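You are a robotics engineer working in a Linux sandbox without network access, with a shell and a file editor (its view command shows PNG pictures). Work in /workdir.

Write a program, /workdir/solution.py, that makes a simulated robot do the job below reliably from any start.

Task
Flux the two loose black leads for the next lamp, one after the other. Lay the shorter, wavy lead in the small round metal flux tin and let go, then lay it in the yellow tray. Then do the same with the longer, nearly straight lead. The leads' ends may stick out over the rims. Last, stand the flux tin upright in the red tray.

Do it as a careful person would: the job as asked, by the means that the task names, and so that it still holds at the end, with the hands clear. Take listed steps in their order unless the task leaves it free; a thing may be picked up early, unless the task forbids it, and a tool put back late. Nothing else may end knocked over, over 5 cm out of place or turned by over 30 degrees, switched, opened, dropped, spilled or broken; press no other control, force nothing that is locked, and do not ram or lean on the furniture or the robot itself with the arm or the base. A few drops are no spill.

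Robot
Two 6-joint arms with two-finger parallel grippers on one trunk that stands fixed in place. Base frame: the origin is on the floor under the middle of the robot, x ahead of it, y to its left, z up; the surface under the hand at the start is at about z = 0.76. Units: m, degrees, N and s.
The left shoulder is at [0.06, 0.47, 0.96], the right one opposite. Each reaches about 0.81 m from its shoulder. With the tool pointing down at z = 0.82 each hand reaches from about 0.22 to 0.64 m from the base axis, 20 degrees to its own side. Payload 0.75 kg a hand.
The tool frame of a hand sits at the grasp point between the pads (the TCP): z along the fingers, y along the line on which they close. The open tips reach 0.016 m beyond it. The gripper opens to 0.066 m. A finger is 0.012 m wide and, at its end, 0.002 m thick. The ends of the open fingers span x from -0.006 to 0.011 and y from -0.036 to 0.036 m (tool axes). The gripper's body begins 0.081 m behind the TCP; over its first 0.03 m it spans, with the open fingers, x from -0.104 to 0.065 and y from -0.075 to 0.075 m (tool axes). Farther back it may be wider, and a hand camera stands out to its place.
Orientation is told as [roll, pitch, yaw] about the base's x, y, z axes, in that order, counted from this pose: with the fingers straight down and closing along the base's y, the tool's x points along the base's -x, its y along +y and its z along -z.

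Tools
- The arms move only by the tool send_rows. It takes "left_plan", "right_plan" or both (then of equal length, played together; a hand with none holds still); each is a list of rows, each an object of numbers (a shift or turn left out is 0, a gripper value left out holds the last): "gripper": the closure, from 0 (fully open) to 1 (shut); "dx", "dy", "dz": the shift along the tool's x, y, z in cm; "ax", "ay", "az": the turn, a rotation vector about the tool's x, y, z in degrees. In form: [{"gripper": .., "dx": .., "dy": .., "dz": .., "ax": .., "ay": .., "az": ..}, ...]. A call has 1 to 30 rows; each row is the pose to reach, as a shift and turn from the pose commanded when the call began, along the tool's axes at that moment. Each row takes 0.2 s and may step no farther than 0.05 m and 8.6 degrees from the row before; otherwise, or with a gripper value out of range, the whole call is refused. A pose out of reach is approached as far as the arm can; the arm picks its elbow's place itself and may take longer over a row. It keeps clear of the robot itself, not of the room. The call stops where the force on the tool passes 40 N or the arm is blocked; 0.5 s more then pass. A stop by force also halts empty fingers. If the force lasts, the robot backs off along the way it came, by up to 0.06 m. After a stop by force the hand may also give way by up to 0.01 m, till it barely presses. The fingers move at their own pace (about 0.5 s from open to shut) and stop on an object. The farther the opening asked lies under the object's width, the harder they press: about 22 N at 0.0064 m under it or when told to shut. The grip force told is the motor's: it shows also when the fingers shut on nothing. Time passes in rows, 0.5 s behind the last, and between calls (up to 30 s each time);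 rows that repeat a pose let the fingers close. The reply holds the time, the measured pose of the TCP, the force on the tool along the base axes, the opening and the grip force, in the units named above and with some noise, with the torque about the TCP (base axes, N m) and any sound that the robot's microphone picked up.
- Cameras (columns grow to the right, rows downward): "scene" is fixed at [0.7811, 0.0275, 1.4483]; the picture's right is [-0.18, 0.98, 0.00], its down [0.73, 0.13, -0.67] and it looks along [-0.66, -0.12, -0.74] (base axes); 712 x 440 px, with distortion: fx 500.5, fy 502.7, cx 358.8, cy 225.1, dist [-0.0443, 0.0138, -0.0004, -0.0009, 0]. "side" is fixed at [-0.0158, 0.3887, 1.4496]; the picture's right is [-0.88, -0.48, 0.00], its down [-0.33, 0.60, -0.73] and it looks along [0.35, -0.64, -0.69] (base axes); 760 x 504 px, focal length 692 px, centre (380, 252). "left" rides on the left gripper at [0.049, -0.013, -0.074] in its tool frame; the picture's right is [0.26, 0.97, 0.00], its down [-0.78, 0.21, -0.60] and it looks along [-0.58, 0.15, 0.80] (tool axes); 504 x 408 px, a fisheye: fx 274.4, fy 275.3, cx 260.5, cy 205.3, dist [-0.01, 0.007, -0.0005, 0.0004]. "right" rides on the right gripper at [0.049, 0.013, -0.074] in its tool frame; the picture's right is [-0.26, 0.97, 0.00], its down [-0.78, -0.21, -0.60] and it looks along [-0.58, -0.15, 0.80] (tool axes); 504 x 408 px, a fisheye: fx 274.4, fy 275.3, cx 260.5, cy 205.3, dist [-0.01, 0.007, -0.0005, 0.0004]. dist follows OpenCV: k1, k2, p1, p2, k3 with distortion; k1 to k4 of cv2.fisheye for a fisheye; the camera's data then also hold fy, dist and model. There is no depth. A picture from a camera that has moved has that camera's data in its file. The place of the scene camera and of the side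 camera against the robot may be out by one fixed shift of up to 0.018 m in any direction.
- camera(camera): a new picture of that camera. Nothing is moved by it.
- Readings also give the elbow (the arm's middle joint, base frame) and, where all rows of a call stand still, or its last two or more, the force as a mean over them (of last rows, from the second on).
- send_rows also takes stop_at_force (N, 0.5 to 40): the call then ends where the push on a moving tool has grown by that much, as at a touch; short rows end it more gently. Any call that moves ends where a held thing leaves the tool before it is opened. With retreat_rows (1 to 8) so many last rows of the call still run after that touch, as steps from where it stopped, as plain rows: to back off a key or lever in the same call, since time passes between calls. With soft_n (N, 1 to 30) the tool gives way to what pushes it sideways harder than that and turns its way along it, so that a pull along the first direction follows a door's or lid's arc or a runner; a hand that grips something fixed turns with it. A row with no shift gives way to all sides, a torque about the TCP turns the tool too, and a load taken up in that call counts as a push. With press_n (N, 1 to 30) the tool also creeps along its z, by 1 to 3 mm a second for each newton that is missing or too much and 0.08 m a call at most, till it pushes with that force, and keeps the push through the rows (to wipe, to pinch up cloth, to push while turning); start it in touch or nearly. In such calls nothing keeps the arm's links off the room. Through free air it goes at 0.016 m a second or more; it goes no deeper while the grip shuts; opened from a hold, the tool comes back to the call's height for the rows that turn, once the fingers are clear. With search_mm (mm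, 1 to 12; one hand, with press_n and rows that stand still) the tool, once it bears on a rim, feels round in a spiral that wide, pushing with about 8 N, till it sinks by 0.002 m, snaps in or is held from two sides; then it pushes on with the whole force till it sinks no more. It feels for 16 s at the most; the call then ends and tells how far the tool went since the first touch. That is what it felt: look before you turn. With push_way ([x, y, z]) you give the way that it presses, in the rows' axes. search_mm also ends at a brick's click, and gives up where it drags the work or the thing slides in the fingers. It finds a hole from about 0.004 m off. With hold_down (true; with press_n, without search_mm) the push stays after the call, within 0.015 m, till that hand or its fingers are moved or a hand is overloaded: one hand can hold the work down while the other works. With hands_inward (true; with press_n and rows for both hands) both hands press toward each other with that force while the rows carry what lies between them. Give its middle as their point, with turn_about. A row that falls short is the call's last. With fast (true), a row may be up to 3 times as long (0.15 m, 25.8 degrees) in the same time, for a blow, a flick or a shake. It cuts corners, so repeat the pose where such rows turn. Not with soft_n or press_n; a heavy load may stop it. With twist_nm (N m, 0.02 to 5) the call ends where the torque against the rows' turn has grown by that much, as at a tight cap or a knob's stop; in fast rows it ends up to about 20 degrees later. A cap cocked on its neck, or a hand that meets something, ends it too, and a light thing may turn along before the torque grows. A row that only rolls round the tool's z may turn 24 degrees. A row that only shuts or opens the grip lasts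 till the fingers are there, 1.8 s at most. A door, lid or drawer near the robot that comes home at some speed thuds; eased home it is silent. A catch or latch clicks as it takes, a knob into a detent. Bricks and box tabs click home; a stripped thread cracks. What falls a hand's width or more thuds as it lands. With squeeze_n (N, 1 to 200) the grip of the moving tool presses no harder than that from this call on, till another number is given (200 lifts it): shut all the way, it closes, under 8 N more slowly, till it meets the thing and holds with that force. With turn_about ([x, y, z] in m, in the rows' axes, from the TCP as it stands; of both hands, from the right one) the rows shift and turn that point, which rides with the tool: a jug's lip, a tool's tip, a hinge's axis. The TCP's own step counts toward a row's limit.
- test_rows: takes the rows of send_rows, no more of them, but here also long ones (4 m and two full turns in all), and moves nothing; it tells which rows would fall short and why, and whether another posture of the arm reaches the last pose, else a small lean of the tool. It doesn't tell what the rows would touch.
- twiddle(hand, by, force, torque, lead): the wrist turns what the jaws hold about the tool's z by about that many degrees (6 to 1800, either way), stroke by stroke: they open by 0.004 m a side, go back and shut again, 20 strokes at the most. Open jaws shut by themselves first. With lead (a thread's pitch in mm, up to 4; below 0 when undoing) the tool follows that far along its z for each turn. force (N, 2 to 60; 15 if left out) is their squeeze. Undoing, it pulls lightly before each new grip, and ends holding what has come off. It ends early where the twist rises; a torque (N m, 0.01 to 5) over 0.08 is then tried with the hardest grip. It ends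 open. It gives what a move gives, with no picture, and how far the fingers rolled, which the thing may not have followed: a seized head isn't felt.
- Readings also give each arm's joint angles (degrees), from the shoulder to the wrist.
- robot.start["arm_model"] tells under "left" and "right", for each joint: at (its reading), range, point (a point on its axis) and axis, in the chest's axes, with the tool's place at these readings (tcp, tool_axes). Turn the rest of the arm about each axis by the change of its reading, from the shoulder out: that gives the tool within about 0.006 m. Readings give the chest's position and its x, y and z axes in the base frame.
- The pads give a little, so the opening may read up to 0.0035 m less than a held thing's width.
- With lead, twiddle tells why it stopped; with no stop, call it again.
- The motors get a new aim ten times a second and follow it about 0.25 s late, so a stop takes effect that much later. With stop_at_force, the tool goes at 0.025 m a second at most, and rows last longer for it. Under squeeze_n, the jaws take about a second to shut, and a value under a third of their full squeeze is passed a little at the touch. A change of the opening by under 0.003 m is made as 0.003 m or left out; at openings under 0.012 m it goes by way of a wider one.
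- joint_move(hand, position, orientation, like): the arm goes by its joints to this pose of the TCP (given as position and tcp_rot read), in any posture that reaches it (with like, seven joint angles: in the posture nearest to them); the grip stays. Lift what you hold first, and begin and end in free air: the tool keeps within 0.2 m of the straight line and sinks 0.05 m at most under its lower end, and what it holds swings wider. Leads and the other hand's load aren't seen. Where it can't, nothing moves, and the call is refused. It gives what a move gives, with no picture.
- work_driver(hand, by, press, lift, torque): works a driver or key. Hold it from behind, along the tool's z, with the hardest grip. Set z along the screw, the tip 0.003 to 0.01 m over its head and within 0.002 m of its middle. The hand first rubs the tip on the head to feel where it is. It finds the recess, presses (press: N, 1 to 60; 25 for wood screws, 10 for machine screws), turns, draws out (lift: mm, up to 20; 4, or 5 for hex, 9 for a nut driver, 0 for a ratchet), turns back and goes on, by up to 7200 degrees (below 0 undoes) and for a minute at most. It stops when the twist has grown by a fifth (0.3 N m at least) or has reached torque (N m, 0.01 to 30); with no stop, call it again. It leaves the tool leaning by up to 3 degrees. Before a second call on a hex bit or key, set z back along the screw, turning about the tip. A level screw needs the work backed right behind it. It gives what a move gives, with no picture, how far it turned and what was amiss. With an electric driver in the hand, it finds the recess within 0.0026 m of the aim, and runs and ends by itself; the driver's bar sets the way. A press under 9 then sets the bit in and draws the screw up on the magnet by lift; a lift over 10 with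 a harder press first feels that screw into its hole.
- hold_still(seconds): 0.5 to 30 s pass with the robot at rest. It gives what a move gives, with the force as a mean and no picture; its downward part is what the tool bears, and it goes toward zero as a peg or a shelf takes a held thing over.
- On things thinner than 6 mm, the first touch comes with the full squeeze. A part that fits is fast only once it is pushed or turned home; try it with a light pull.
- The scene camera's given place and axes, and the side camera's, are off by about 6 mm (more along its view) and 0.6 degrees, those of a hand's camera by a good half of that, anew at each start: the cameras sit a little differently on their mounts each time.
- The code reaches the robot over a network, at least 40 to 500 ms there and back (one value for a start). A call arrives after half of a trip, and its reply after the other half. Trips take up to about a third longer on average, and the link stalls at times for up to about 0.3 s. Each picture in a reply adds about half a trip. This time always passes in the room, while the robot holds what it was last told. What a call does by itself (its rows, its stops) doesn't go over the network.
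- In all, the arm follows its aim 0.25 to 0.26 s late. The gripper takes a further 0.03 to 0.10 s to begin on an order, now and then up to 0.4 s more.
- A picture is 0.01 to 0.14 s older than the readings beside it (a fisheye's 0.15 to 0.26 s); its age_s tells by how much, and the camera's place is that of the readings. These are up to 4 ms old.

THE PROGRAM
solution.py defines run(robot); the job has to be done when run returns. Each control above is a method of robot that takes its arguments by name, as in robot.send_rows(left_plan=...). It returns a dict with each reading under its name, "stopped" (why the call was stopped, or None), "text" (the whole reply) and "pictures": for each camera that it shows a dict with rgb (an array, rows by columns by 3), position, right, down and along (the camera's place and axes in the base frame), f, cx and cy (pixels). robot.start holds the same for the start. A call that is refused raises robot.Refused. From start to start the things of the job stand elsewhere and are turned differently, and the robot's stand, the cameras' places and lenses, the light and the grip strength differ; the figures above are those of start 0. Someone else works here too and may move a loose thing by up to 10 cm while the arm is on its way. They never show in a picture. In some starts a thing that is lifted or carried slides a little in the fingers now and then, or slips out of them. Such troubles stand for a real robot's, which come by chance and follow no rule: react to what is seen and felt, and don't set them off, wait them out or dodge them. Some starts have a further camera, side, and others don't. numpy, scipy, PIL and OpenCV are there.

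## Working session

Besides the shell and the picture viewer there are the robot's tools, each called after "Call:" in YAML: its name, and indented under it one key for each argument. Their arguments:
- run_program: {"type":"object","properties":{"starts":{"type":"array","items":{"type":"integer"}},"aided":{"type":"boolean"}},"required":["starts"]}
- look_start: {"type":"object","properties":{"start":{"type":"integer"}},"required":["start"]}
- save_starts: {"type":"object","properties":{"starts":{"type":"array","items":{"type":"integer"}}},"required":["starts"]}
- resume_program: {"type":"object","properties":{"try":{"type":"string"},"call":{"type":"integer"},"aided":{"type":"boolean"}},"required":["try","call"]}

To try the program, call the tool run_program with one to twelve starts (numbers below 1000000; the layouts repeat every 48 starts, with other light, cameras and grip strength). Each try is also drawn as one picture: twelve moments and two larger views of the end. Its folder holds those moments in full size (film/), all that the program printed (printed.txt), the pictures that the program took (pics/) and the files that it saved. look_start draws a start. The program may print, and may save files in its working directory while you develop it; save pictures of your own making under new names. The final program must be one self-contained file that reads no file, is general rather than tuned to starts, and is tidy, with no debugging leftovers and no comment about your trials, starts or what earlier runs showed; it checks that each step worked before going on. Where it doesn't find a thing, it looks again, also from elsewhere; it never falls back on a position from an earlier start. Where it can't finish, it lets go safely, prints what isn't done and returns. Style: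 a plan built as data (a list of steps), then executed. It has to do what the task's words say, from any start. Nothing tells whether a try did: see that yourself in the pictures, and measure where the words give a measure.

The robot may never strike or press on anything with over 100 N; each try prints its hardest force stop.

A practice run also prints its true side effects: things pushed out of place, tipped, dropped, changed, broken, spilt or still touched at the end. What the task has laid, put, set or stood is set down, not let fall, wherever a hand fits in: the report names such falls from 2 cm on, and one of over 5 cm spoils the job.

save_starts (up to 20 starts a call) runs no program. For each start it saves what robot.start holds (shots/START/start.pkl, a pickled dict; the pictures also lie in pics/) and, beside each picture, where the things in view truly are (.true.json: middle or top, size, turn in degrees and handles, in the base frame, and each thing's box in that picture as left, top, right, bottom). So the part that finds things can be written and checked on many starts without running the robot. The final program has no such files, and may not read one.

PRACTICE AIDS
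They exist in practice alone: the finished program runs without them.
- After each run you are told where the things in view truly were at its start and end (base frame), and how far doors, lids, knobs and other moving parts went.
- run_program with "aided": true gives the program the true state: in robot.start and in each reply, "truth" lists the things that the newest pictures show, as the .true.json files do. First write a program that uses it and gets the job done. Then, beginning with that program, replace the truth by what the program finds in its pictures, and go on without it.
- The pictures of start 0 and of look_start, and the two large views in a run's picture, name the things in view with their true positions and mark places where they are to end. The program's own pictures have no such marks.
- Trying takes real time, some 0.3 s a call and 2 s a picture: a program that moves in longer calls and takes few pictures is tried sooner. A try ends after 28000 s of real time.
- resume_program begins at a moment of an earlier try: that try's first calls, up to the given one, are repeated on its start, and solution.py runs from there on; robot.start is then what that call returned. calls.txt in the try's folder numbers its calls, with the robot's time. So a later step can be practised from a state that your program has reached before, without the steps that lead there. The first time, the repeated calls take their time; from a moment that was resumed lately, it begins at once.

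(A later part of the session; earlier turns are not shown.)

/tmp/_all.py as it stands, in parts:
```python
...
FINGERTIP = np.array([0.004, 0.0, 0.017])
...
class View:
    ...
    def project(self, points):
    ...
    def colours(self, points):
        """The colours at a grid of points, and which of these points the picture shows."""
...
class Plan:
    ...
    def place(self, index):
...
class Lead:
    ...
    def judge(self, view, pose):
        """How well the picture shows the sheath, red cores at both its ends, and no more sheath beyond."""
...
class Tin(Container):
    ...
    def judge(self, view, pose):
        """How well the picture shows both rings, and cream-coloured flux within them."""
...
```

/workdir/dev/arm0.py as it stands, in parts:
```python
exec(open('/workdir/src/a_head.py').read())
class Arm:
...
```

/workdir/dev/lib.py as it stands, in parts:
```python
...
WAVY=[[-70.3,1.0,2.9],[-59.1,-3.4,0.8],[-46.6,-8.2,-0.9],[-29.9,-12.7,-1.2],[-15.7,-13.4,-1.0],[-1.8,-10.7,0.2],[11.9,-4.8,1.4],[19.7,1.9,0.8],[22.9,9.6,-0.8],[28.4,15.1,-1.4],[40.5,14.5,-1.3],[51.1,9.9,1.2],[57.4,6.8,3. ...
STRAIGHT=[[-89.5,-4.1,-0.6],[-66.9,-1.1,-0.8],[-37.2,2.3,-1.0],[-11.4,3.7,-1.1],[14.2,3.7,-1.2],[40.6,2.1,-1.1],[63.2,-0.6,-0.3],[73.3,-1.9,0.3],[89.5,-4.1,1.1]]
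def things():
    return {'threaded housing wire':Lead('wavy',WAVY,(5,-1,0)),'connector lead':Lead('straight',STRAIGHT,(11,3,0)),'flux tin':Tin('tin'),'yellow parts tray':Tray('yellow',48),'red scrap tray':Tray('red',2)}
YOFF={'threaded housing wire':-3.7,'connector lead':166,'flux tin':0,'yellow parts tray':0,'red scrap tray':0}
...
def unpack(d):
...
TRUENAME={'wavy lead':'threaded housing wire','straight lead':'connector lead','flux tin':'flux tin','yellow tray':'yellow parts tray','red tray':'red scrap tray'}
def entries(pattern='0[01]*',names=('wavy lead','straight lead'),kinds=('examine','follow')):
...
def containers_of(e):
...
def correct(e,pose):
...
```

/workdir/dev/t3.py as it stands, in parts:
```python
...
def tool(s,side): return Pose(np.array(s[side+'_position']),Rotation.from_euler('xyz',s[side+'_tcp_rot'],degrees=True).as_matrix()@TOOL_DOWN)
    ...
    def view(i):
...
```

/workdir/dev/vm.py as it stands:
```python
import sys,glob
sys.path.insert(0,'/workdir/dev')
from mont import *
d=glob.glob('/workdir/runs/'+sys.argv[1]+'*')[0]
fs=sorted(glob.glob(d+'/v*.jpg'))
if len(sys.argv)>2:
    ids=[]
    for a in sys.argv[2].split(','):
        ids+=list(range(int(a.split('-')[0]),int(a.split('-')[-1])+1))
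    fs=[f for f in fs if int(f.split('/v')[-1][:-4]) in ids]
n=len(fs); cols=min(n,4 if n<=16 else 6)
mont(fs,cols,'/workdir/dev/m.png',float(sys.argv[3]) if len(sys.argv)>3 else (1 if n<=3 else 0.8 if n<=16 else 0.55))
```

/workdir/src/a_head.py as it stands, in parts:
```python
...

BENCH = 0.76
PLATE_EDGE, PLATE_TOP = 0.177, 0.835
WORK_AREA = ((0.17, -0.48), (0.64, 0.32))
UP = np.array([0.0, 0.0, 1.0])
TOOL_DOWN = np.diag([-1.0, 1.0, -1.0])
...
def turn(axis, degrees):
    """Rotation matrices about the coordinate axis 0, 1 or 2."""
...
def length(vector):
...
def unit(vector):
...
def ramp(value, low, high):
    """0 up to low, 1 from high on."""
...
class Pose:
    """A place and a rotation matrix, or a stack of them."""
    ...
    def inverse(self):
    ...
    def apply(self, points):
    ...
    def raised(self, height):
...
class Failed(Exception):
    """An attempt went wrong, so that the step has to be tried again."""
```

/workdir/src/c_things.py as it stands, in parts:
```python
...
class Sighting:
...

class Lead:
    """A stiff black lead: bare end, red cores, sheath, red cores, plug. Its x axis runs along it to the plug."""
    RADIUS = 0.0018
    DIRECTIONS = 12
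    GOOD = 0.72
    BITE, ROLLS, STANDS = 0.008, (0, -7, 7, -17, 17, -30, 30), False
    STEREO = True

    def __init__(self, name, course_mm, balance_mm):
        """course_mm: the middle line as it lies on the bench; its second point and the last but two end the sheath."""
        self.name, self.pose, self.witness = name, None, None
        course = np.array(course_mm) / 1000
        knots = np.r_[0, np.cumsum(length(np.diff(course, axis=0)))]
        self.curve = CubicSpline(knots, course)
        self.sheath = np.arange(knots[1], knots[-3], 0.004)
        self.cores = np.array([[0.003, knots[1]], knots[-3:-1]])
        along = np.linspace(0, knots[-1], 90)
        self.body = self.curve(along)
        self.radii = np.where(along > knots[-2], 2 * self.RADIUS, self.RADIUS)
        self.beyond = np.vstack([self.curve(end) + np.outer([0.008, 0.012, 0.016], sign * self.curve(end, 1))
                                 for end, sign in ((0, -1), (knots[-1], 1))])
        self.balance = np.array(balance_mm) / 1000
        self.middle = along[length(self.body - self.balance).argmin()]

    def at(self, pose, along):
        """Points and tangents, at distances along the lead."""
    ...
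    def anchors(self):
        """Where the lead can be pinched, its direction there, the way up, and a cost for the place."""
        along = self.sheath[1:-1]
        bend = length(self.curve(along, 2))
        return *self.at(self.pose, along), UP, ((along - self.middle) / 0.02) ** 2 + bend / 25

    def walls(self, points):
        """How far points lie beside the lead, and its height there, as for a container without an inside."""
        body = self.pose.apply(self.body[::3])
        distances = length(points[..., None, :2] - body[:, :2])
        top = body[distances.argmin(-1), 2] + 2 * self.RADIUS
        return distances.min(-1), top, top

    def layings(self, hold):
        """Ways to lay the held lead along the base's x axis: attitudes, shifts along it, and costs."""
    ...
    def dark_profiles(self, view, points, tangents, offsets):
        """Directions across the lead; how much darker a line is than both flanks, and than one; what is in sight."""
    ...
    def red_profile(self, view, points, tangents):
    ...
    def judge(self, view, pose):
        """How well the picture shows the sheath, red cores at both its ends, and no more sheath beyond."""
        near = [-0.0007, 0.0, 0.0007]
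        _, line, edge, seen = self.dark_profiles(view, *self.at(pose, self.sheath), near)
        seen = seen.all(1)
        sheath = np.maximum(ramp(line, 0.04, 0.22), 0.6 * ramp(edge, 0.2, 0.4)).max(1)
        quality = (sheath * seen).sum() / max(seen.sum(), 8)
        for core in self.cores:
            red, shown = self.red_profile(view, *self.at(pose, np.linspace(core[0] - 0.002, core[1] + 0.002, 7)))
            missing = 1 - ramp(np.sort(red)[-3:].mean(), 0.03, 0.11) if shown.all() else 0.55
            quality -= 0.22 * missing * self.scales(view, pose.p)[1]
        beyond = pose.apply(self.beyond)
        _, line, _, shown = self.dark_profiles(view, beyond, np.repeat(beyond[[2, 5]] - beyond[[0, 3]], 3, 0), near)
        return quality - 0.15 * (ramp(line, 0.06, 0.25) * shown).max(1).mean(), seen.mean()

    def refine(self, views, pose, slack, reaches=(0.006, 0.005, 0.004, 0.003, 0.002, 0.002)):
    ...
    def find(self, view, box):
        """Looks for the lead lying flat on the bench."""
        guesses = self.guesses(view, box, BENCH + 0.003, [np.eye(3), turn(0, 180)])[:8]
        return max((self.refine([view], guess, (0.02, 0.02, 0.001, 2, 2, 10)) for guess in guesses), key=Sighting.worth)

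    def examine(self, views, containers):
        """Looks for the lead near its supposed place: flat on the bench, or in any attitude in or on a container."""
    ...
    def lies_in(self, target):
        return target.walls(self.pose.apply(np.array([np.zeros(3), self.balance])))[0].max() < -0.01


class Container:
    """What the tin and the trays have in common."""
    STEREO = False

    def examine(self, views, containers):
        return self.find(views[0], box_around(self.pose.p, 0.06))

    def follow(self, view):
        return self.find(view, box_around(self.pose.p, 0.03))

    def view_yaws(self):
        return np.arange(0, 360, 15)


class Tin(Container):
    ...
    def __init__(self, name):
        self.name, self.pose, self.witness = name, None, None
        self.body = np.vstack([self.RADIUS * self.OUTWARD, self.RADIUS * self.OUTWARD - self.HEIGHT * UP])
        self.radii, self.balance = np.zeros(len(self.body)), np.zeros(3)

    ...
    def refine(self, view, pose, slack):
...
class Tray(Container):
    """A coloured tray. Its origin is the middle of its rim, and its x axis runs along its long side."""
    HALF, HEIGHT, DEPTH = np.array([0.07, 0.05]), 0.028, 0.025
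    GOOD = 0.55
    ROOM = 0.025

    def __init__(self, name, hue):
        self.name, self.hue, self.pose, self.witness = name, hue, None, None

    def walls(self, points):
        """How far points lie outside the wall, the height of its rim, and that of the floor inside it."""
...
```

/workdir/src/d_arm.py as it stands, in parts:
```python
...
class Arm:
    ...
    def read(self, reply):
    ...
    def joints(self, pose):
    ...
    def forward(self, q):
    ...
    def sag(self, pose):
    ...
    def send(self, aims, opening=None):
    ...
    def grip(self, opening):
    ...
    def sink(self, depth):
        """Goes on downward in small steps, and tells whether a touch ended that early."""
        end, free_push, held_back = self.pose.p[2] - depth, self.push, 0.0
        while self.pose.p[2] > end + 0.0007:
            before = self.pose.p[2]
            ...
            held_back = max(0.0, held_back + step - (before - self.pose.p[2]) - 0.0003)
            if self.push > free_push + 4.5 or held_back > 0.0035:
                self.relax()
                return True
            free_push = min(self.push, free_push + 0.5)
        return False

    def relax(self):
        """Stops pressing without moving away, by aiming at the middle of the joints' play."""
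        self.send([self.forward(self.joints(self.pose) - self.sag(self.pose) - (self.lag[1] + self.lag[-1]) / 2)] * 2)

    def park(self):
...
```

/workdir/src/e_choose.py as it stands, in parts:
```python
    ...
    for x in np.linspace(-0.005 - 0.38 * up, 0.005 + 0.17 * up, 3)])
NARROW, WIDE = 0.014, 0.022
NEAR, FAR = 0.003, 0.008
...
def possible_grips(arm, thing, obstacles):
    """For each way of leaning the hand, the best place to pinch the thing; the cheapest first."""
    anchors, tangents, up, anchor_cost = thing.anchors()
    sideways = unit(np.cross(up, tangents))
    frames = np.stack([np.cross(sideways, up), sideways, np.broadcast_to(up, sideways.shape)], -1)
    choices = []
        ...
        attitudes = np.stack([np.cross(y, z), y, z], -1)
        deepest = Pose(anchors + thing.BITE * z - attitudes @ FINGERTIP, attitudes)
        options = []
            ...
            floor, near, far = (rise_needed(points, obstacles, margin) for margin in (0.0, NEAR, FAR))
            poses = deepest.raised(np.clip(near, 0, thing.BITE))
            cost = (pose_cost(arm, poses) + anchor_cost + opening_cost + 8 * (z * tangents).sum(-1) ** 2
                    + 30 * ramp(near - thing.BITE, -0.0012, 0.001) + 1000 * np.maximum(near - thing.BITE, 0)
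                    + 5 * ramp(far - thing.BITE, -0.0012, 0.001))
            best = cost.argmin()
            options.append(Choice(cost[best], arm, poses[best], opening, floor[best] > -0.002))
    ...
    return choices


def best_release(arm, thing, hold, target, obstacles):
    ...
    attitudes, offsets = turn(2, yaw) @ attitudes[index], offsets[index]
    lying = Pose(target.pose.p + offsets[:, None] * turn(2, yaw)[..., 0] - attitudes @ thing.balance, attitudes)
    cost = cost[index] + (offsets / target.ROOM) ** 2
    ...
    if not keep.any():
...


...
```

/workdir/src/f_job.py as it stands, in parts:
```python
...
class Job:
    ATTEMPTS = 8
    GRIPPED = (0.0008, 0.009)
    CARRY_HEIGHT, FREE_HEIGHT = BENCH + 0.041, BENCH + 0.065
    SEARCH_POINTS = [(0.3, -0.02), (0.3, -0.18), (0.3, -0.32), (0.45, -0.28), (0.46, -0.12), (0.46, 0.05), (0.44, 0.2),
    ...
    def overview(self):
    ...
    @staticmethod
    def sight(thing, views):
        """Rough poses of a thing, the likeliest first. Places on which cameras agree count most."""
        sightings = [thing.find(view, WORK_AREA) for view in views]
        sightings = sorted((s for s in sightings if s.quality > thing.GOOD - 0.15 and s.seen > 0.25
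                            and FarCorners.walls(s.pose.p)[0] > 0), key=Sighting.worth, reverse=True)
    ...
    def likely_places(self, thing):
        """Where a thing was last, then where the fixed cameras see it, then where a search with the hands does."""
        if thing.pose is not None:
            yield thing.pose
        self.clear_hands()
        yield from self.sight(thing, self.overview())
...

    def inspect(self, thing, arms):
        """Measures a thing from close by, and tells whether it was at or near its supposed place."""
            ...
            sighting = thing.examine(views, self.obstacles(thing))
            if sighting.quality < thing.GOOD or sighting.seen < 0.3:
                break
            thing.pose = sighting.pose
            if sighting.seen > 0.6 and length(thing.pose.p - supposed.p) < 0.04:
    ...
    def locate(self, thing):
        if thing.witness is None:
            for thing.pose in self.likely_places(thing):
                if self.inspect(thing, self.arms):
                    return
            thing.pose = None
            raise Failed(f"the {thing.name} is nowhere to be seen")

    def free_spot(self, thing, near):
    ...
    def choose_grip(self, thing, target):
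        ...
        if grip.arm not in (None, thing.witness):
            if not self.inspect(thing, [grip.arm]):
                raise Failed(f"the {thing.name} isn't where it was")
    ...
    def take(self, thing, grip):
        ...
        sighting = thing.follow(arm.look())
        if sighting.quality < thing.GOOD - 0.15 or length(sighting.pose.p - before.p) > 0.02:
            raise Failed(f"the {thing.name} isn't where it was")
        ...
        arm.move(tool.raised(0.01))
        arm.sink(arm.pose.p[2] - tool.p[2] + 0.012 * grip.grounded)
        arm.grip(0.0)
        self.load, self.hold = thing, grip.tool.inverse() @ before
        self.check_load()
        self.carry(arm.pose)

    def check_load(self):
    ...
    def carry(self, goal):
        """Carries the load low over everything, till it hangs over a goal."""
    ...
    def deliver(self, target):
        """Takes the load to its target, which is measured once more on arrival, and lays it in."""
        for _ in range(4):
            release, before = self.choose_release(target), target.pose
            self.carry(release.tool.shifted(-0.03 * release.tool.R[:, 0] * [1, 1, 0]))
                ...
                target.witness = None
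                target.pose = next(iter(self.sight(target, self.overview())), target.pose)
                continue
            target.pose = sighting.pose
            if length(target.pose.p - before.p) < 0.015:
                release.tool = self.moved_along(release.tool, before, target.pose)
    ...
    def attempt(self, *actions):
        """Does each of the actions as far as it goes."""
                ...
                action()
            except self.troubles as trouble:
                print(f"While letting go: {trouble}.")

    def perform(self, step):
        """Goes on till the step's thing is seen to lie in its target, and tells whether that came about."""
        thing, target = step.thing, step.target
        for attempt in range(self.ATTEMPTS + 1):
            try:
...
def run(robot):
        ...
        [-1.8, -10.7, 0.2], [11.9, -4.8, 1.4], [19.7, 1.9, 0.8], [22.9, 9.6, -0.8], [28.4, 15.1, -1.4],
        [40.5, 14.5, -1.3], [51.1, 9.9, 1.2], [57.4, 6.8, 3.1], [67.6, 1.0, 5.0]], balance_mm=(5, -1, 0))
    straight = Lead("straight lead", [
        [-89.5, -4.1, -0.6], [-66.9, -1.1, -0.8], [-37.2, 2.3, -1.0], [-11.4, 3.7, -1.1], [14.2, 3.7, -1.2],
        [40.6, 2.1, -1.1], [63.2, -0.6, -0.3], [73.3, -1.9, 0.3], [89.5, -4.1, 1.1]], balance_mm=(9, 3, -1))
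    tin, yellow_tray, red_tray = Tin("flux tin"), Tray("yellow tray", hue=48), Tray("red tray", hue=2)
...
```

View /workdir/dev/m2.png

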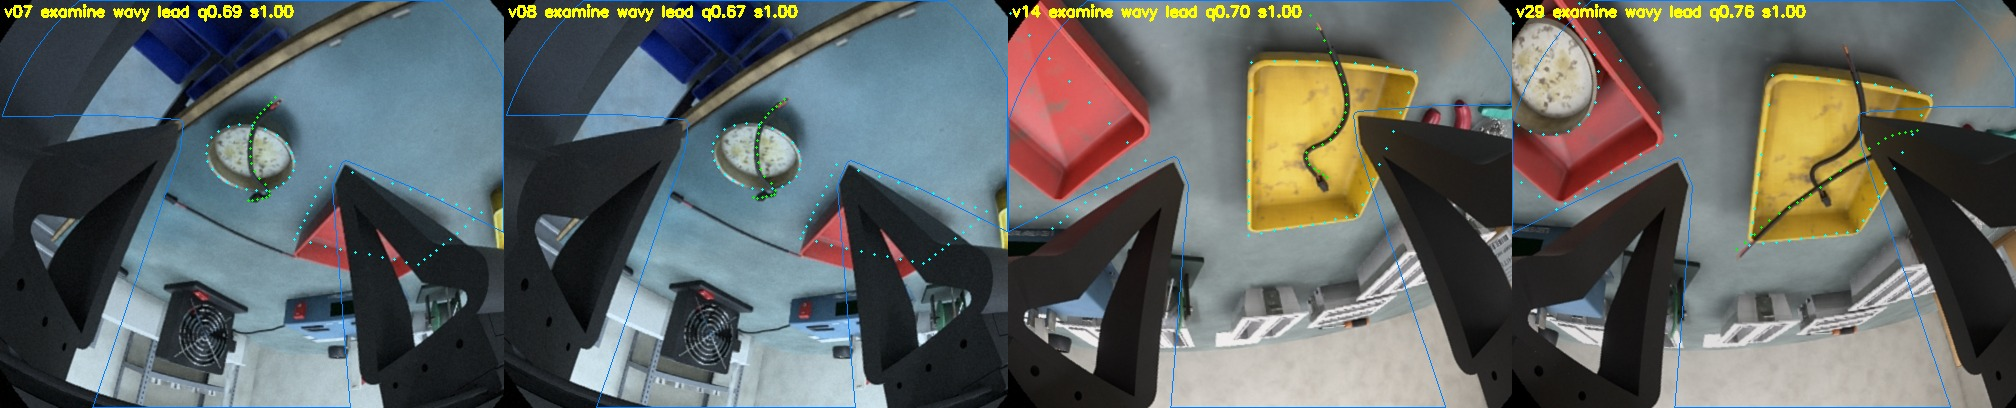

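```bash
cd /workdir; python - <<'E'
def edit(p,*pairs):
    s=open(p).read()
    for a,b in pairs:
        assert s.count(a)==1,(p,a,s.count(a))
        s=s.replace(a,b)
    open(p,'w').write(s)
edit('src/a_head.py',
('''BENCH = 0.76
PLATE_EDGE, PLATE_TOP = 0.177, 0.835
''','''BENCH = 0.76
SURELY_BENCH = 0.26  # Nearer to the robot than this, the bench may end.
PLATE_EDGE, PLATE_TOP = 0.177, 0.835  # The robot's own base plate.
'''))
edit('src/c_things.py',
('''class Lead:
    """A stiff''','''class Thing:
    """pose: where it was last; witness: the arm that has measured it there; misses: where pinches came up empty."""

    def __init__(self, name):
        self.name, self.pose, self.witness, self.misses = name, None, None, []


class Lead(Thing):
    """A stiff'''),
('''    GOOD = 0.72
    BITE, ROLLS, STANDS = 0.008,''','''    GOOD = 0.74
    BITE, ROLLS, STANDS = 0.01,'''),
('''    def __init__(self, name, course_mm, balance_mm):
        """course_mm: the middle line as it lies on the bench; its second point and the last but two end the sheath."""
        self.name, self.pose, self.witness = name, None, None
''','''    def __init__(self, name, course_mm, balance_mm, resting_rolls):
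        """course_mm: the middle line as it lies flat; its second point and the last but two end the sheath."""
        super().__init__(name)
        self.restings = turn(0, np.array(resting_rolls))
'''),
('''        self.middle = along[length(self.body - self.balance).argmin()]
''','''        self.middle = along[length(self.body - self.balance).argmin()]
        self.centre = self.balance / 2
'''),
('''        """Where the lead can be pinched, its direction there, the way up, and a cost for the place."""
        along = self.sheath[1:-1]
        bend = length(self.curve(along, 2))
        return *self.at(self.pose, along), UP, ((along - self.middle) / 0.02) ** 2 + bend / 25
''','''        """Where the lead can be pinched, its direction there, the way up, and a cost for the place.

        Near the bench's edge it is taken on the inner side of its point of balance, and drawn inward.
        """
        along = self.sheath[1:-1]
        points, tangents = self.at(self.pose, along)
        cost = ((along - self.middle) / 0.02) ** 2 + length(self.curve(along, 2)) / 25
        x, _, z = self.pose.apply(self.balance)
        if x < SURELY_BENCH and z < BENCH + 0.01:
            cost += 16 * ramp(x - points[:, 0], -0.012, 0.006)
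            points += [0.002, 0, 0]
        return points, tangents, UP, cost
'''),
('''        """Looks for the lead lying flat on the bench."""
        guesses = self.guesses(view, box, BENCH + 0.003, [np.eye(3), turn(0, 180)])[:8]
        return max((self.refine([view], guess, (0.02, 0.02, 0.001, 2, 2, 10)) for guess in guesses), key=Sighting.worth)
''','''        """Looks for the lead resting on the bench."""
        guesses = self.guesses(view, box, BENCH + 0.003, self.restings)[:4 * len(self.restings)]
        return max((self.refine([view], guess, (0.02, 0.02, 0.001, 2, 2, 10)) for guess in guesses), key=Sighting.worth)
'''),
('''self.balance])))[0].max() < -0.01
''','''self.balance])))[0].max() < -0.007
'''),
('''class Container:
''','''class Container(Thing):
'''),
('''        self.name, self.pose, self.witness = name, None, None
        self.body = np.vstack([self.RADIUS''','''        super().__init__(name)
        self.body = np.vstack([self.RADIUS'''),
('self.radii, self.balance = np.zeros(len(self.body)), np.zeros(3)','self.radii, self.centre = np.zeros(len(self.body)), np.zeros(3)'),
('''        self.name, self.hue, self.pose, self.witness = name, hue, None, None
''','''        super().__init__(name)
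        self.hue = hue
'''),
('    GOOD = 0.55\n','    GOOD = 0.6\n'),
)
edit('src/d_arm.py',
('''        """Goes on downward in small steps, and tells whether a touch ended that early."""
        end, free_push, held_back = self.pose.p[2] - depth, self.push, 0.0
''','''        """Goes on downward in small steps, and tells whether a touch ended that early; it then stops pressing."""
        end, free_push, held_back = self.pose.p[2] - depth, abs(self.push), 0.0
'''),
('''            if self.push > free_push + 4.5 or held_back > 0.0035:
                self.relax()
                return True
            free_push = min(self.push, free_push + 0.5)
        return False

    def relax(self):
        """Stops pressing without moving away, by aiming at the middle of the joints' play."""
        self.send([self.forward(self.joints(self.pose) - self.sag(self.pose) - (self.lag[1] + self.lag[-1]) / 2)] * 2)
''','''            if self.push > free_push + (3.5 if held_back > 0.002 else 5.5) or held_back > 0.007:
                self.send([self.command.raised(held_back)] * 2)
                return True
            if held_back < 0.001:
                free_push += 0.5 * (abs(self.push) - free_push)
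        return False
'''))
edit('src/e_choose.py',
('NARROW, WIDE = 0.014, 0.022','AJAR, NARROW, WIDE = 0.01, 0.014, 0.022'),
('''    sideways = unit(np.cross(up, tangents))
''','''    anchor_cost += sum(3 * (length(anchors - thing.pose.apply(miss)) < 0.01) for miss in thing.misses)
    bite = thing.BITE + 0.0015 * min(len(thing.misses), 2)
    sideways = unit(np.cross(up, tangents))
'''),
('anchors + thing.BITE * z','anchors + bite * z'),
('''            poses = deepest.raised(np.clip(near, 0, thing.BITE))
''','''            poses = deepest.raised(np.clip(near, 0, bite))
'''),
('''                    + 30 * ramp(near - thing.BITE, -0.0012, 0.001) + 1000 * np.maximum(near - thing.BITE, 0)
                    + 5 * ramp(far - thing.BITE, -0.0012, 0.001))
''','''                    + 6 * (ramp(near, 0, bite) - ramp(floor, 0, bite)) + 5 * ramp(far - bite, -0.0012, 0.001)
                    + 30 * ramp(near - bite, -0.0012, 0.001) + 1000 * np.maximum(near - bite, 0))
'''),
('attitudes @ thing.balance','attitudes @ thing.centre'),
('''"""For each way of leaning the hand, the best place to pinch the thing; the cheapest first."""''','''"""For each way of leaning the hand, the best place to pinch the thing; after a miss, elsewhere and deeper."""'''),
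)
edit('src/f_job.py',
('''    GRIPPED = (0.0008, 0.009)
''','''    GRIPPED = (0.0005, 0.009)
    LEEWAY = 0.12
'''),
('''    def sight(thing, views):''','''    def sight(thing, views, leeway=0.17):'''),
('s.quality > thing.GOOD - 0.15 and s.seen','s.quality > thing.GOOD - leeway and s.seen'),
('''        """Where a thing was last, then where the fixed cameras see it, then where a search with the hands does."""
        if thing.pose is not None:
            yield thing.pose
''','''        """Where the fixed cameras see a thing, then where a search with the hands does."""
'''),
('''    def inspect(self, thing, arms):''','''    def inspect(self, thing, arms, leeway):'''),
('''            if sighting.quality < thing.GOOD or sighting.seen < 0.3:
                break
''','''            if sighting.quality < thing.GOOD - leeway or sighting.seen < 0.3:
                break
'''),
('''        if thing.witness is None:
            for thing.pose in self.likely_places(thing):
                if self.inspect(thing, self.arms):
                    return
            thing.pose = None
            raise Failed(f"the {thing.name} is nowhere to be seen")
''','''        """Makes sure that a hand has measured a thing; a search that finds nothing is made once more."""
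        if thing.witness is not None or thing.pose is not None and self.inspect(thing, self.arms, self.LEEWAY):
            return
        for leeway in (0.0, self.LEEWAY):
            for thing.pose in self.likely_places(thing):
                if self.inspect(thing, self.arms, leeway):
                    return
        thing.pose = None
        raise Lost(f"the {thing.name} is nowhere to be seen")
'''),
('self.inspect(thing, [grip.arm]):','self.inspect(thing, [grip.arm], self.LEEWAY):'),
('sighting.quality < thing.GOOD - 0.15 or length','sighting.quality < thing.GOOD - 1.5 * self.LEEWAY or length'),
('''        arm.sink(arm.pose.p[2] - tool.p[2] + 0.012 * grip.grounded)
        arm.grip(0.0)
        self.load, self.hold = thing, grip.tool.inverse() @ before
        self.check_load()
        self.carry(arm.pose)
''','''        if arm.sink(arm.pose.p[2] - tool.p[2] + 0.012 * grip.grounded) and grip.grounded:
            arm.grip(AJAR)
            arm.sink(0.006)
        arm.grip(0.0)
        self.load, self.hold = thing, grip.tool.inverse() @ before
        thing.misses.append(self.hold.inverse().apply(FINGERTIP))
        self.check_load()
        thing.misses.clear()
        self.carry(arm.pose)
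'''),
('''        for _ in range(4):
            release, before''','''        for tolerance in (0.015, 0.02, 0.025, 0.03):
            release, before'''),
('self.sight(target, self.overview())), target.pose)','self.sight(target, self.overview(), 0.0)), target.pose)'),
('length(target.pose.p - before.p) < 0.015:','length(target.pose.p - before.p) < tolerance:'),
('''            except self.troubles as trouble:
                print(f"Taking {step}: {trouble}.")
                thing.witness = None
                self.attempt(self.set_down, self.draw_back)
''','''            except self.troubles as trouble:
                print(f"Taking {step}: {trouble}.")
                thing.witness = None
                self.attempt(self.set_down, self.draw_back)
                if isinstance(trouble, Lost):
                    break
'''),
('balance_mm=(5, -1, 0))','''
        balance_mm=(5, -1, 0), resting_rolls=(0, 180))'''),
('balance_mm=(9, 3, -1))','''
        balance_mm=(9, 3, -1), resting_rolls=(0, 55, 90, 125, 180))'''),
)
edit('src/a_head.py',('''so that the step has to be tried again."""
''','''so that the step has to be tried again."""


class Lost(Failed):
    """A thing can't be found, so that trying again is of no use."""
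'''))
s=open('src/f_job.py').read().replace('], \n',"],\n"); open('src/f_job.py','w').write(s)
edit('dev/lib.py',("Lead('wavy',WAVY,(5,-1,0))","Lead('wavy',WAVY,(5,-1,0),(0,180))"),("Lead('straight',STRAIGHT,(11,3,0))","Lead('straight',STRAIGHT,(9,3,-1),(0,55,90,125,180))"))
E
sh dev/build.sh; cd dev; cat > t19.py <<'E'
from lib import *
T=things()
for e in entries('011_start6',names=('straight lead',),kinds=('examine',)):
    if not 29<=int(e['id'][1:])<=47: continue
    th=T[TRUENAME[e['thing']]]; th.pose=Pose(*e['before']); views=[unpack(v) for v in e['views']]; cs=containers_of(e)
    s=th.examine(views,cs); print(e['tag'],correct(e,s.pose),'%.2f %.2f'%(s.quality,s.seen),(s.pose.p*1000).round(0),Rotation.from_matrix(s.pose.R).as_euler('xyz',degrees=True).round(0))
E
python t19.py; cat t1.py
```

```text
1391 solution.py
011s6v29 True 1.00 1.00 [331. -25. 763.] [124.  -0. 141.]
011s6v30 True 1.00 1.00 [331.  -8. 763.] [ 91.   2. -39.]
011s6v31 False 0.35 1.00 [477. 198. 763.] [-180.    0.   18.]
011s6v32 True 1.00 1.00 [331.  -8. 762.] [ 91.   3. -40.]
011s6v33 True 1.00 1.00 [331.  -2. 763.] [ 56.  -1. 140.]
011s6v34 False 0.85 0.48 [453. 165. 763.] [  -0.   -0. -163.]
011s6v35 False 0.20 1.00 [464. 194. 763.] [  -0.   -0. -164.]
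011s6v36 False 0.66 0.27 [ 590. -130.  763.] [90.  0. 96.]
011s6v37 True 1.00 1.00 [331.  -6. 763.] [ 55.   3. -41.]
011s6v38 True 1.00 1.00 [331.  -8. 762.] [ 91.   3. -40.]
011s6v39 False 0.65 1.00 [213. 153. 763.] [56.  0. 89.]
011s6v40 True 1.00 1.00 [330.  -3. 763.] [ 56.  -0. 140.]
011s6v41 False 0.72 0.85 [ 205. -306.  763.] [180.  -0.  93.]
011s6v42 False 0.30 0.79 [463. -12. 768.] [-179.   16.  109.]
011s6v43 False 0.79 1.00 [ 205. -300.  763.] [ 55.   0. -87.]
011s6v44 True 0.96 1.00 [326. -26. 763.] [ 90.  -0. 142.]
011s6v45 True 0.94 1.00 [332. -30. 762.] [ 55.  -5. -40.]
011s6v46 True 0.99 1.00 [328.  -6. 762.] [ 56.  -3. 140.]
from lib import *
import time,pickle
name=sys.argv[1]; good=[];bad=[]
for i in range(int(sys.argv[2]),int(sys.argv[3])):
    s=C.start(i); T=C.truth(i); line=f'{i:2d}'
    for cam in ('scene','side','left','right'):
        if cam not in s['pictures']: line+=' |'+' '*22; continue
        v=View(s['pictures'][cam]); th=things()[name]
        if v.fisheye:
            P=Pose(np.array(s[cam+'_position']),Rotation.from_euler('xyz',s[cam+'_tcp_rot'],degrees=True).as_matrix()@TOOL_DOWN)
            for side in (-1,1): v.hide(P.apply(on_finger(np.vstack([FINGER_OUTLINE,FINGER_CORNERS]),side,0.066)))
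        t0=time.time(); r=th.find(v,WORK_AREA); dt=time.time()-t0
        e=(r.pose.p[:2]-T[name]['centre'][:2])*1000
        line+=f' | {e[0]:4.0f} {e[1]:4.0f} q{r.quality:5.2f} s{r.seen:.1f}'
        (good if length(e)<45 else bad).append(round(r.quality,2))
    print(line,f'{dt:.2f}',flush=True)
print(sorted(good)[:20],sorted(bad)[-20:])
```

```bash
cd /workdir/dev; python vm.py 011_start6 34,39,41,43 1; (python t1.py 'connector lead' 0 17 > o1.txt &  python t1.py 'connector lead' 17 34 > o2.txt; wait); cat o1.txt o2.txt
```

```text
 0 |   -3    5 q 1.00 s1.0 |    9    2 q 1.00 s1.0 | -106  532 q 0.71 s0.8 |    2    7 q 1.00 s1.0 0.62
 1 |  -17   -3 q 1.00 s1.0 |   -5    6 q 1.00 s1.0 |   78  221 q 0.23 s1.0 |   -3   18 q 1.00 s1.0 0.62
 2 |    3    3 q 1.00 s1.0 |    8   10 q 1.00 s1.0 |   -2    2 q 0.93 s0.7 |   34  311 q 0.92 s0.4 0.61
 3 |   -1   -2 q 1.00 s1.0 |  -11  -11 q 1.00 s1.0 | -218  482 q 0.61 s0.7 |  -16   -5 q 0.98 s1.0 0.63
 4 |   17   -5 q 1.00 s1.0 |    4   -5 q 1.00 s1.0 |    4  229 q 0.89 s0.4 |   -4   -4 q 0.88 s0.5 0.62
 5 |  -25  -11 q 1.00 s1.0 |   -5   -5 q 1.00 s1.0 |   43   95 q 0.72 s0.6 |  -25   -0 q 1.00 s1.0 0.64
 6 |    5  -14 q 0.99 s1.0 |   -3  -14 q 1.00 s1.0 |  -58  494 q 0.78 s0.7 |   86  234 q 0.80 s0.4 0.63
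 7 |   -8   10 q 1.00 s1.0 |  -14    3 q 1.00 s1.0 |   -9   15 q 0.92 s0.5 |  -11   -8 q 0.89 s0.6 0.63
 8 |   -8   -6 q 1.00 s1.0 |  -20    2 q 1.00 s1.0 |  -67  332 q 0.71 s1.0 |   -7    1 q 1.00 s1.0 0.62
 9 |   -6  -25 q 1.00 s1.0 |   -1  -19 q 1.00 s1.0 |   24   -7 q 0.93 s0.6 |    1    4 q 1.00 s1.0 0.62
10 |    2    6 q 1.00 s1.0 |   16    5 q 1.00 s1.0 |    5  -20 q 1.00 s1.0 |   21   -5 q 1.00 s1.0 0.62
11 |  -10   11 q 1.00 s1.0 |   -7    5 q 1.00 s1.0 | -182  427 q 0.81 s1.0 |  -11    9 q 1.00 s1.0 0.61
12 | -123  416 q 0.97 s1.0 |  -12   10 q 1.00 s1.0 |   19   -7 q 0.79 s0.2 |  172 -212 q 0.70 s0.8 0.61
13 |   14    3 q 1.00 s1.0 |    8    8 q 1.00 s1.0 | -136  507 q 0.81 s0.9 |    5  -15 q 1.00 s1.0 0.63
14 |  -13    8 q 1.00 s1.0 |  -13    4 q 1.00 s1.0 |   -4   -6 q 0.93 s0.4 |   -1    3 q 1.00 s1.0 0.62
15 |    2  -15 q 1.00 s1.0 |    1   -8 q 1.00 s1.0 | -133  521 q 0.69 s0.7 |    3   15 q 1.00 s1.0 0.62
16 |  -17    7 q 1.00 s1.0 |   -2   24 q 1.00 s1.0 | -147  435 q 0.69 s0.8 |    5  -15 q 1.00 s1.0 0.62
[np.float64(0.79), np.float64(0.88), np.float64(0.89), np.float64(0.92), np.float64(0.93), np.float64(0.93), np.float64(0.93), np.float64(0.98), np.float64(0.99), np.float64(1.0), np.float64(1.0), np.float64(1.0), np.float64(1.0), np.float64(1.0), np.float64(1.0), np.float64(1.0), np.float64(1.0), np.float64(1.0), np.float64(1.0), np.float64(1.0)] [np.float64(0.23), np.float64(0.61), np.float64(0.69), np.float64(0.69), np.float64(0.7), np.float64(0.71), np.float64(0.71), np.float64(0.72), np.float64(0.78), np.float64(0.8), np.float64(0.81), np.float64(0.81), np.float64(0.89), np.float64(0.92), np.float64(0.97)]
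17 |    8   21 q 1.00 s1.0 |    4   13 q 1.00 s1.0 |   21  -20 q 0.86 s1.0 |    1   -7 q 1.00 s1.0 0.61
18 |   -9   -3 q 1.00 s1.0 |    2   -9 q 1.00 s1.0 |   -5    9 q 0.92 s0.4 |   12    8 q 1.00 s1.0 0.62
19 |  -10   -7 q 1.00 s1.0 |    3  -12 q 1.00 s1.0 |    5  -28 q 0.90 s0.4 |   15  -22 q 1.00 s1.0 0.62
20 |   15    4 q 1.00 s1.0 |    5   -5 q 1.00 s1.0 | -146  481 q 0.78 s0.8 |  -20   -4 q 1.00 s1.0 0.63
21 |    0  -12 q 0.99 s1.0 |    3   -9 q 0.99 s1.0 |  -78  562 q 0.69 s1.0 |  -16   22 q 0.89 s0.8 0.63
22 |   -2  -14 q 1.00 s1.0 |  -56 -148 q 0.88 s1.0 |    1   11 q 0.93 s0.6 |   -8   14 q 0.88 s0.3 0.64
23 |    2   -7 q 1.00 s1.0 |   11   -8 q 1.00 s1.0 |    2    1 q 0.92 s0.9 |  -62 -304 q 0.81 s1.0 0.63
24 |    5  -21 q 1.00 s1.0 |   -2  -12 q 1.00 s1.0 |  -47  492 q 0.76 s1.0 |   -6   15 q 0.89 s0.3 0.62
25 |    9    8 q 1.00 s1.0 |   -3    5 q 1.00 s1.0 | -127  517 q 0.72 s1.0 |   -4   21 q 1.00 s1.0 0.63
26 |    2  -11 q 1.00 s1.0 |   16  -37 q 0.75 s1.0 |  -28  486 q 0.60 s1.0 |   16    4 q 1.00 s1.0 0.63
27 |    7  -15 q 1.00 s1.0 |   -8  -16 q 1.00 s1.0 |    9   11 q 0.86 s0.8 |  -13   30 q 0.95 s1.0 0.62
28 |    2   -8 q 1.00 s1.0 |   -6   -2 q 1.00 s1.0 | -256  397 q 0.76 s1.0 |  -25   13 q 0.99 s1.0 0.62
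29 |   -2    6 q 1.00 s1.0 |   -1   18 q 1.00 s1.0 | -103  584 q 0.69 s1.0 |    6   13 q 0.90 s0.8 0.62
30 |  -17   11 q 1.00 s1.0 |  -14   13 q 1.00 s1.0 |  -80  486 q 0.74 s1.0 |   -2  -15 q 0.89 s0.7 0.63
31 |   -8    8 q 1.00 s1.0 |   -0    5 q 1.00 s1.0 |  221  233 q 0.70 s0.6 |   -2    1 q 1.00 s1.0 0.63
32 |    9   16 q 1.00 s1.0 |    2   16 q 1.00 s1.0 |  -71  339 q 0.60 s0.3 |  205 -167 q 0.64 s1.0 0.62
33 |   -1  -14 q 1.00 s1.0 |   19   -5 q 1.00 s1.0 |   23   27 q 0.91 s0.4 |    6  -14 q 1.00 s1.0 0.62
[np.float64(0.75), np.float64(0.86), np.float64(0.86), np.float64(0.88), np.float64(0.89), np.float64(0.89), np.float64(0.89), np.float64(0.9), np.float64(0.9), np.float64(0.91), np.float64(0.92), np.float64(0.92), np.float64(0.93), np.float64(0.95), np.float64(0.99), np.float64(0.99), np.float64(0.99), np.float64(1.0), np.float64(1.0), np.float64(1.0)] [np.float64(0.6), np.float64(0.6), np.float64(0.64), np.float64(0.69), np.float64(0.69), np.float64(0.7), np.float64(0.72), np.float64(0.74), np.float64(0.76), np.float64(0.76), np.float64(0.78), np.float64(0.81), np.float64(0.88)]
```

View /workdir/dev/m.png

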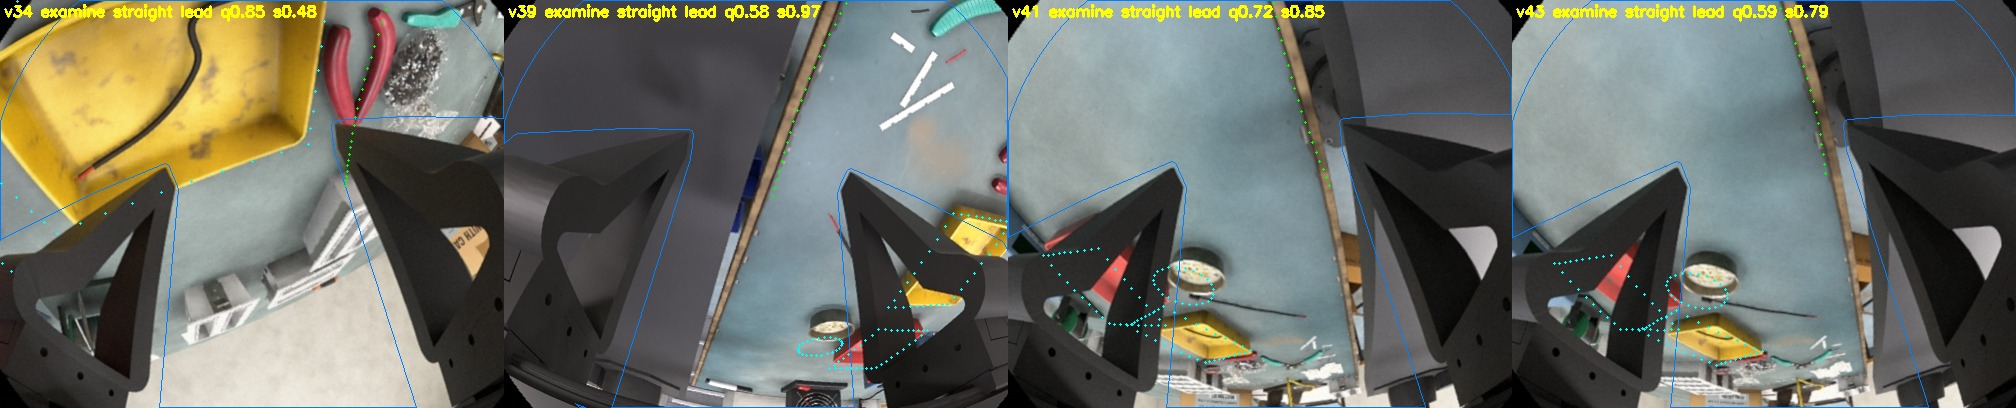

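```bash
cd /workdir; cat > dev/ed.py <<'E'
def edit(p,*pairs):
    p='/workdir/'+p
    s=open(p).read()
    for a,b in pairs:
        assert s.count(a)==1,(p,a,s.count(a))
        s=s.replace(a,b)
    open(p,'w').write(s)
E
cd dev; python - <<'E'
from ed import edit
edit('src/c_things.py',
('''        _, line, edge, seen = self.dark_profiles(view, *self.at(pose, self.sheath), near)
        seen = seen.all(1)
''','''        _, line, edge, seen = self.dark_profiles(view, *self.at(pose, self.sheath), near)
        seen = seen.all(1)
        red, shown = self.red_profile(view, *self.at(pose, self.sheath))
        usual = np.percentile(np.append(np.maximum(red[shown], 0), 0), 70)
'''),
('ramp(np.sort(red)[-3:].mean(), 0.03, 0.11)','ramp(np.sort(red)[-3:].mean() - usual, 0.03, 0.11)'))
E
python t19.py | grep False; (python t1.py 'connector lead' 0 17 > o1.txt &  python t1.py 'connector lead' 17 34 > o2.txt; wait); cat o1.txt o2.txt | sed 's/np.float64//g' | awk '/^\[/ || /[0-9][0-9][0-9] +q ?(0\.[6-9]|1)/'
```

```text
011s6v31 False 0.35 1.00 [477. 198. 763.] [-180.    0.   18.]
011s6v34 False 0.64 0.61 [442. 152. 763.] [ 180.   -0. -167.]
011s6v35 False 0.20 1.00 [464. 194. 763.] [  -0.   -0. -164.]
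011s6v36 False 0.66 0.27 [ 590. -130.  763.] [90.  0. 96.]
011s6v39 False 0.65 1.00 [213. 153. 763.] [56.  0. 89.]
011s6v41 False 0.72 0.85 [ 205. -306.  763.] [180.  -0.  93.]
011s6v42 False 0.30 0.79 [463. -12. 768.] [-179.   16.  109.]
011s6v43 False 0.79 1.00 [ 205. -300.  763.] [ 55.   0. -87.]
 0 |   -3    5 q 1.00 s1.0 |    9    2 q 1.00 s1.0 | -106  532 q 0.71 s0.8 |    2    7 q 1.00 s1.0 0.62
 2 |    3    3 q 1.00 s1.0 |    8   10 q 1.00 s1.0 |   -2    2 q 0.93 s0.7 |   34  311 q 0.89 s0.4 0.62
 3 |   -1   -2 q 1.00 s1.0 |  -11  -11 q 1.00 s1.0 | -218  482 q 0.61 s0.7 |  -16   -5 q 0.98 s1.0 0.63
 4 |   17   -5 q 1.00 s1.0 |    4   -5 q 1.00 s1.0 |    4  229 q 0.89 s0.4 |   -4   -4 q 0.88 s0.5 0.63
 6 |    5  -14 q 0.99 s1.0 |   -3  -14 q 1.00 s1.0 |  -58  494 q 0.78 s0.7 |   86  234 q 0.80 s0.4 0.60
 8 |   -8   -6 q 1.00 s1.0 |  -20    2 q 1.00 s1.0 |  -67  332 q 0.71 s1.0 |   -7    1 q 1.00 s1.0 0.60
11 |  -10   11 q 1.00 s1.0 |   -7    5 q 1.00 s1.0 | -182  427 q 0.81 s1.0 |  -11    9 q 1.00 s1.0 0.60
12 |  169 -194 q 0.82 s1.0 |  -12   10 q 1.00 s1.0 |   19   -7 q 0.79 s0.2 |  172 -212 q 0.70 s0.8 0.60
13 |   14    3 q 1.00 s1.0 |    8    8 q 1.00 s1.0 | -136  507 q 0.80 s0.9 |    5  -15 q 1.00 s1.0 0.61
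15 |    2  -15 q 1.00 s1.0 |    1   -8 q 1.00 s1.0 | -133  521 q 0.69 s0.7 |    3   15 q 1.00 s1.0 0.61
16 |  -17    7 q 1.00 s1.0 |   -2   24 q 1.00 s1.0 | -147  435 q 0.69 s0.8 |    5  -15 q 1.00 s1.0 0.61
[(0.79), (0.88), (0.89), (0.92), (0.93), (0.93), (0.93), (0.98), (0.99), (1.0), (1.0), (1.0), (1.0), (1.0), (1.0), (1.0), (1.0), (1.0), (1.0), (1.0)] [(0.23), (0.61), (0.69), (0.69), (0.7), (0.71), (0.71), (0.72), (0.78), (0.8), (0.8), (0.81), (0.82), (0.89), (0.89)]
20 |   15    4 q 1.00 s1.0 |    5   -5 q 1.00 s1.0 | -146  481 q 0.78 s0.8 |  -20   -4 q 1.00 s1.0 0.63
21 |    0  -12 q 0.99 s1.0 |    3   -9 q 0.99 s1.0 |  -78  562 q 0.69 s1.0 |  -16   22 q 0.89 s0.8 0.63
22 |    0  -16 q 1.00 s1.0 |  -56 -148 q 0.82 s1.0 |    1   11 q 0.93 s0.6 |   -8   14 q 0.88 s0.3 0.63
23 |    2   -7 q 1.00 s1.0 |   11   -8 q 1.00 s1.0 |    2    1 q 0.92 s0.9 |  -62 -304 q 0.80 s1.0 0.60
24 |    5  -21 q 1.00 s1.0 |   -2  -12 q 1.00 s1.0 |  -47  492 q 0.76 s1.0 |   -6   15 q 0.89 s0.3 0.62
25 |    9    8 q 1.00 s1.0 |   -3    5 q 1.00 s1.0 | -127  517 q 0.72 s1.0 |   -4   21 q 1.00 s1.0 0.60
26 |    2  -11 q 1.00 s1.0 |    9  -14 q 0.71 s1.0 |  -26  502 q 0.60 s1.0 |   16    4 q 1.00 s1.0 0.61
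28 |    2   -8 q 1.00 s1.0 |   -6   -2 q 1.00 s1.0 | -256  397 q 0.76 s1.0 |  -25   13 q 0.99 s1.0 0.61
29 |   -2    6 q 1.00 s1.0 |   -1   18 q 1.00 s1.0 | -103  584 q 0.69 s1.0 |    6   13 q 0.90 s0.8 0.61
30 |  -17   11 q 1.00 s1.0 |  -14   13 q 1.00 s1.0 |  -80  486 q 0.74 s1.0 |   -2  -15 q 0.89 s0.7 0.60
31 |   -8    8 q 1.00 s1.0 |   -0    5 q 1.00 s1.0 |  221  233 q 0.70 s0.6 |   -2    1 q 1.00 s1.0 0.60
32 |    9   16 q 1.00 s1.0 |    2   16 q 1.00 s1.0 |  -71  339 q 0.60 s0.3 |  205 -167 q 0.64 s1.0 0.60
[(0.71), (0.86), (0.86), (0.88), (0.89), (0.89), (0.89), (0.9), (0.9), (0.91), (0.92), (0.92), (0.93), (0.95), (0.99), (0.99), (0.99), (1.0), (1.0), (1.0)] [(0.6), (0.6), (0.64), (0.69), (0.69), (0.7), (0.72), (0.74), (0.76), (0.76), (0.78), (0.8), (0.82)]
```

```bash
cd /workdir/dev; cat > t20.py <<'E'
from lib import *
T=things(); ims=[]
for e in entries('011_start6',names=('straight lead',),kinds=('examine',)):
    if int(e['id'][1:]) not in (39,41,43,44): continue
    th=T[TRUENAME[e['thing']]]; th.pose=Pose(*e['before']); views=[unpack(v) for v in e['views']]; cs=containers_of(e)
    s=th.examine(views,cs); self=th; view=views[0]; pose=s.pose
    near=[-0.0007,0,0.0007]
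    _, line, edge, seen = self.dark_profiles(view, *self.at(pose, self.sheath), near)
    print(e['id'],'%.2f'%s.quality,[np.round(th.judge(v,pose),2) for v in views],'line',np.percentile(line.max(1),[10,50,90]).round(2),'edge',np.percentile(edge.max(1),[10,50,90]).round(2))
    rgb,_=view.colours(self.at(pose,self.sheath)[0][None]); print('  rgb',np.median(rgb[0],0))
    for core in self.cores:
        red, shown = self.red_profile(view, *self.at(pose, np.linspace(core[0] - 0.002, core[1] + 0.002, 7))); print('  core',red.round(2),shown.all())
    beyond = pose.apply(self.beyond)
    _, line, _, shown = self.dark_profiles(view, beyond, np.repeat(beyond[[2, 5]] - beyond[[0, 3]], 3, 0), near); print('  beyond',line.max(1).round(2),shown.all(1))
    im=np.ascontiguousarray(view.lens['rgb'][:,:,::-1]); im=cv2.resize(im,None,fx=2,fy=2,interpolation=cv2.INTER_CUBIC)
    for p in view.project(pose.apply(th.body[::8])): cv2.circle(im,(int(p[0]*2),int(p[1]*2)),1,(0,255,0),-1)
    ims.append(im[:480])
cv2.imwrite('m.png',np.vstack([np.hstack(ims[:2]),np.hstack(ims[2:])]))
E
python t20.py
```

```text
v39 0.65 [array([0.65, 1.  ]), array([0.4 , 0.88])] line [0.31 0.4  0.44] edge [0.39 0.46 0.53]
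  rgb [80.9075 70.0617 58.0218]
  core [-0.01 -0.   -0.01 -0.   -0.   -0.   -0.01] True
  core [-0.02 -0.04 -0.08 -0.11 -0.1  -0.08 -0.05] False
  beyond [ 0.13  0.07  0.03 -0.03 -0.03 -0.01] [ True  True  True False False False]
v41 0.72 [array([0.72, 0.85]), array([0.29, 0.97])] line [0.09 0.31 0.36] edge [0.19 0.36 0.44]
  rgb [87.3309 81.1114 72.5378]
  core [-0.09 -0.07 -0.03 -0.    0.    0.    0.  ] False
  core [0.08 0.09 0.1  0.11 0.1  0.08 0.08] True
  beyond [-0.1  -0.07 -0.06  0.1   0.11  0.09] [False False False  True  True  True]
v43 0.79 [array([0.79, 1.  ]), array([0.58, 1.  ])] line [0.18 0.29 0.33] edge [0.24 0.34 0.42]
  rgb [82.4364 79.8433 67.001 ]
  core [0.11 0.1  0.1  0.09 0.08 0.07 0.06] True
  core [-0.    0.    0.    0.01  0.   -0.   -0.  ] False
  beyond [-0.06 -0.04 -0.04 -0.18 -0.07 -0.03] [ True  True  True False False False]
v44 0.96 [array([0.96, 1.  ]), array([0.2, 0.7])] line [0.38 0.48 0.51] edge [0.4  0.52 0.56]
  rgb [46.6925 48.5258 48.7067]
  core [0.04 0.03 0.32 0.33 0.34 0.3  0.04] True
  core [ 0.23  0.21  0.17  0.1   0.02 -0.   -0.  ] True
  beyond [ 0.05 -0.01 -0.01 -0.01 -0.    0.  ] [ True False False  True  True  True]
```

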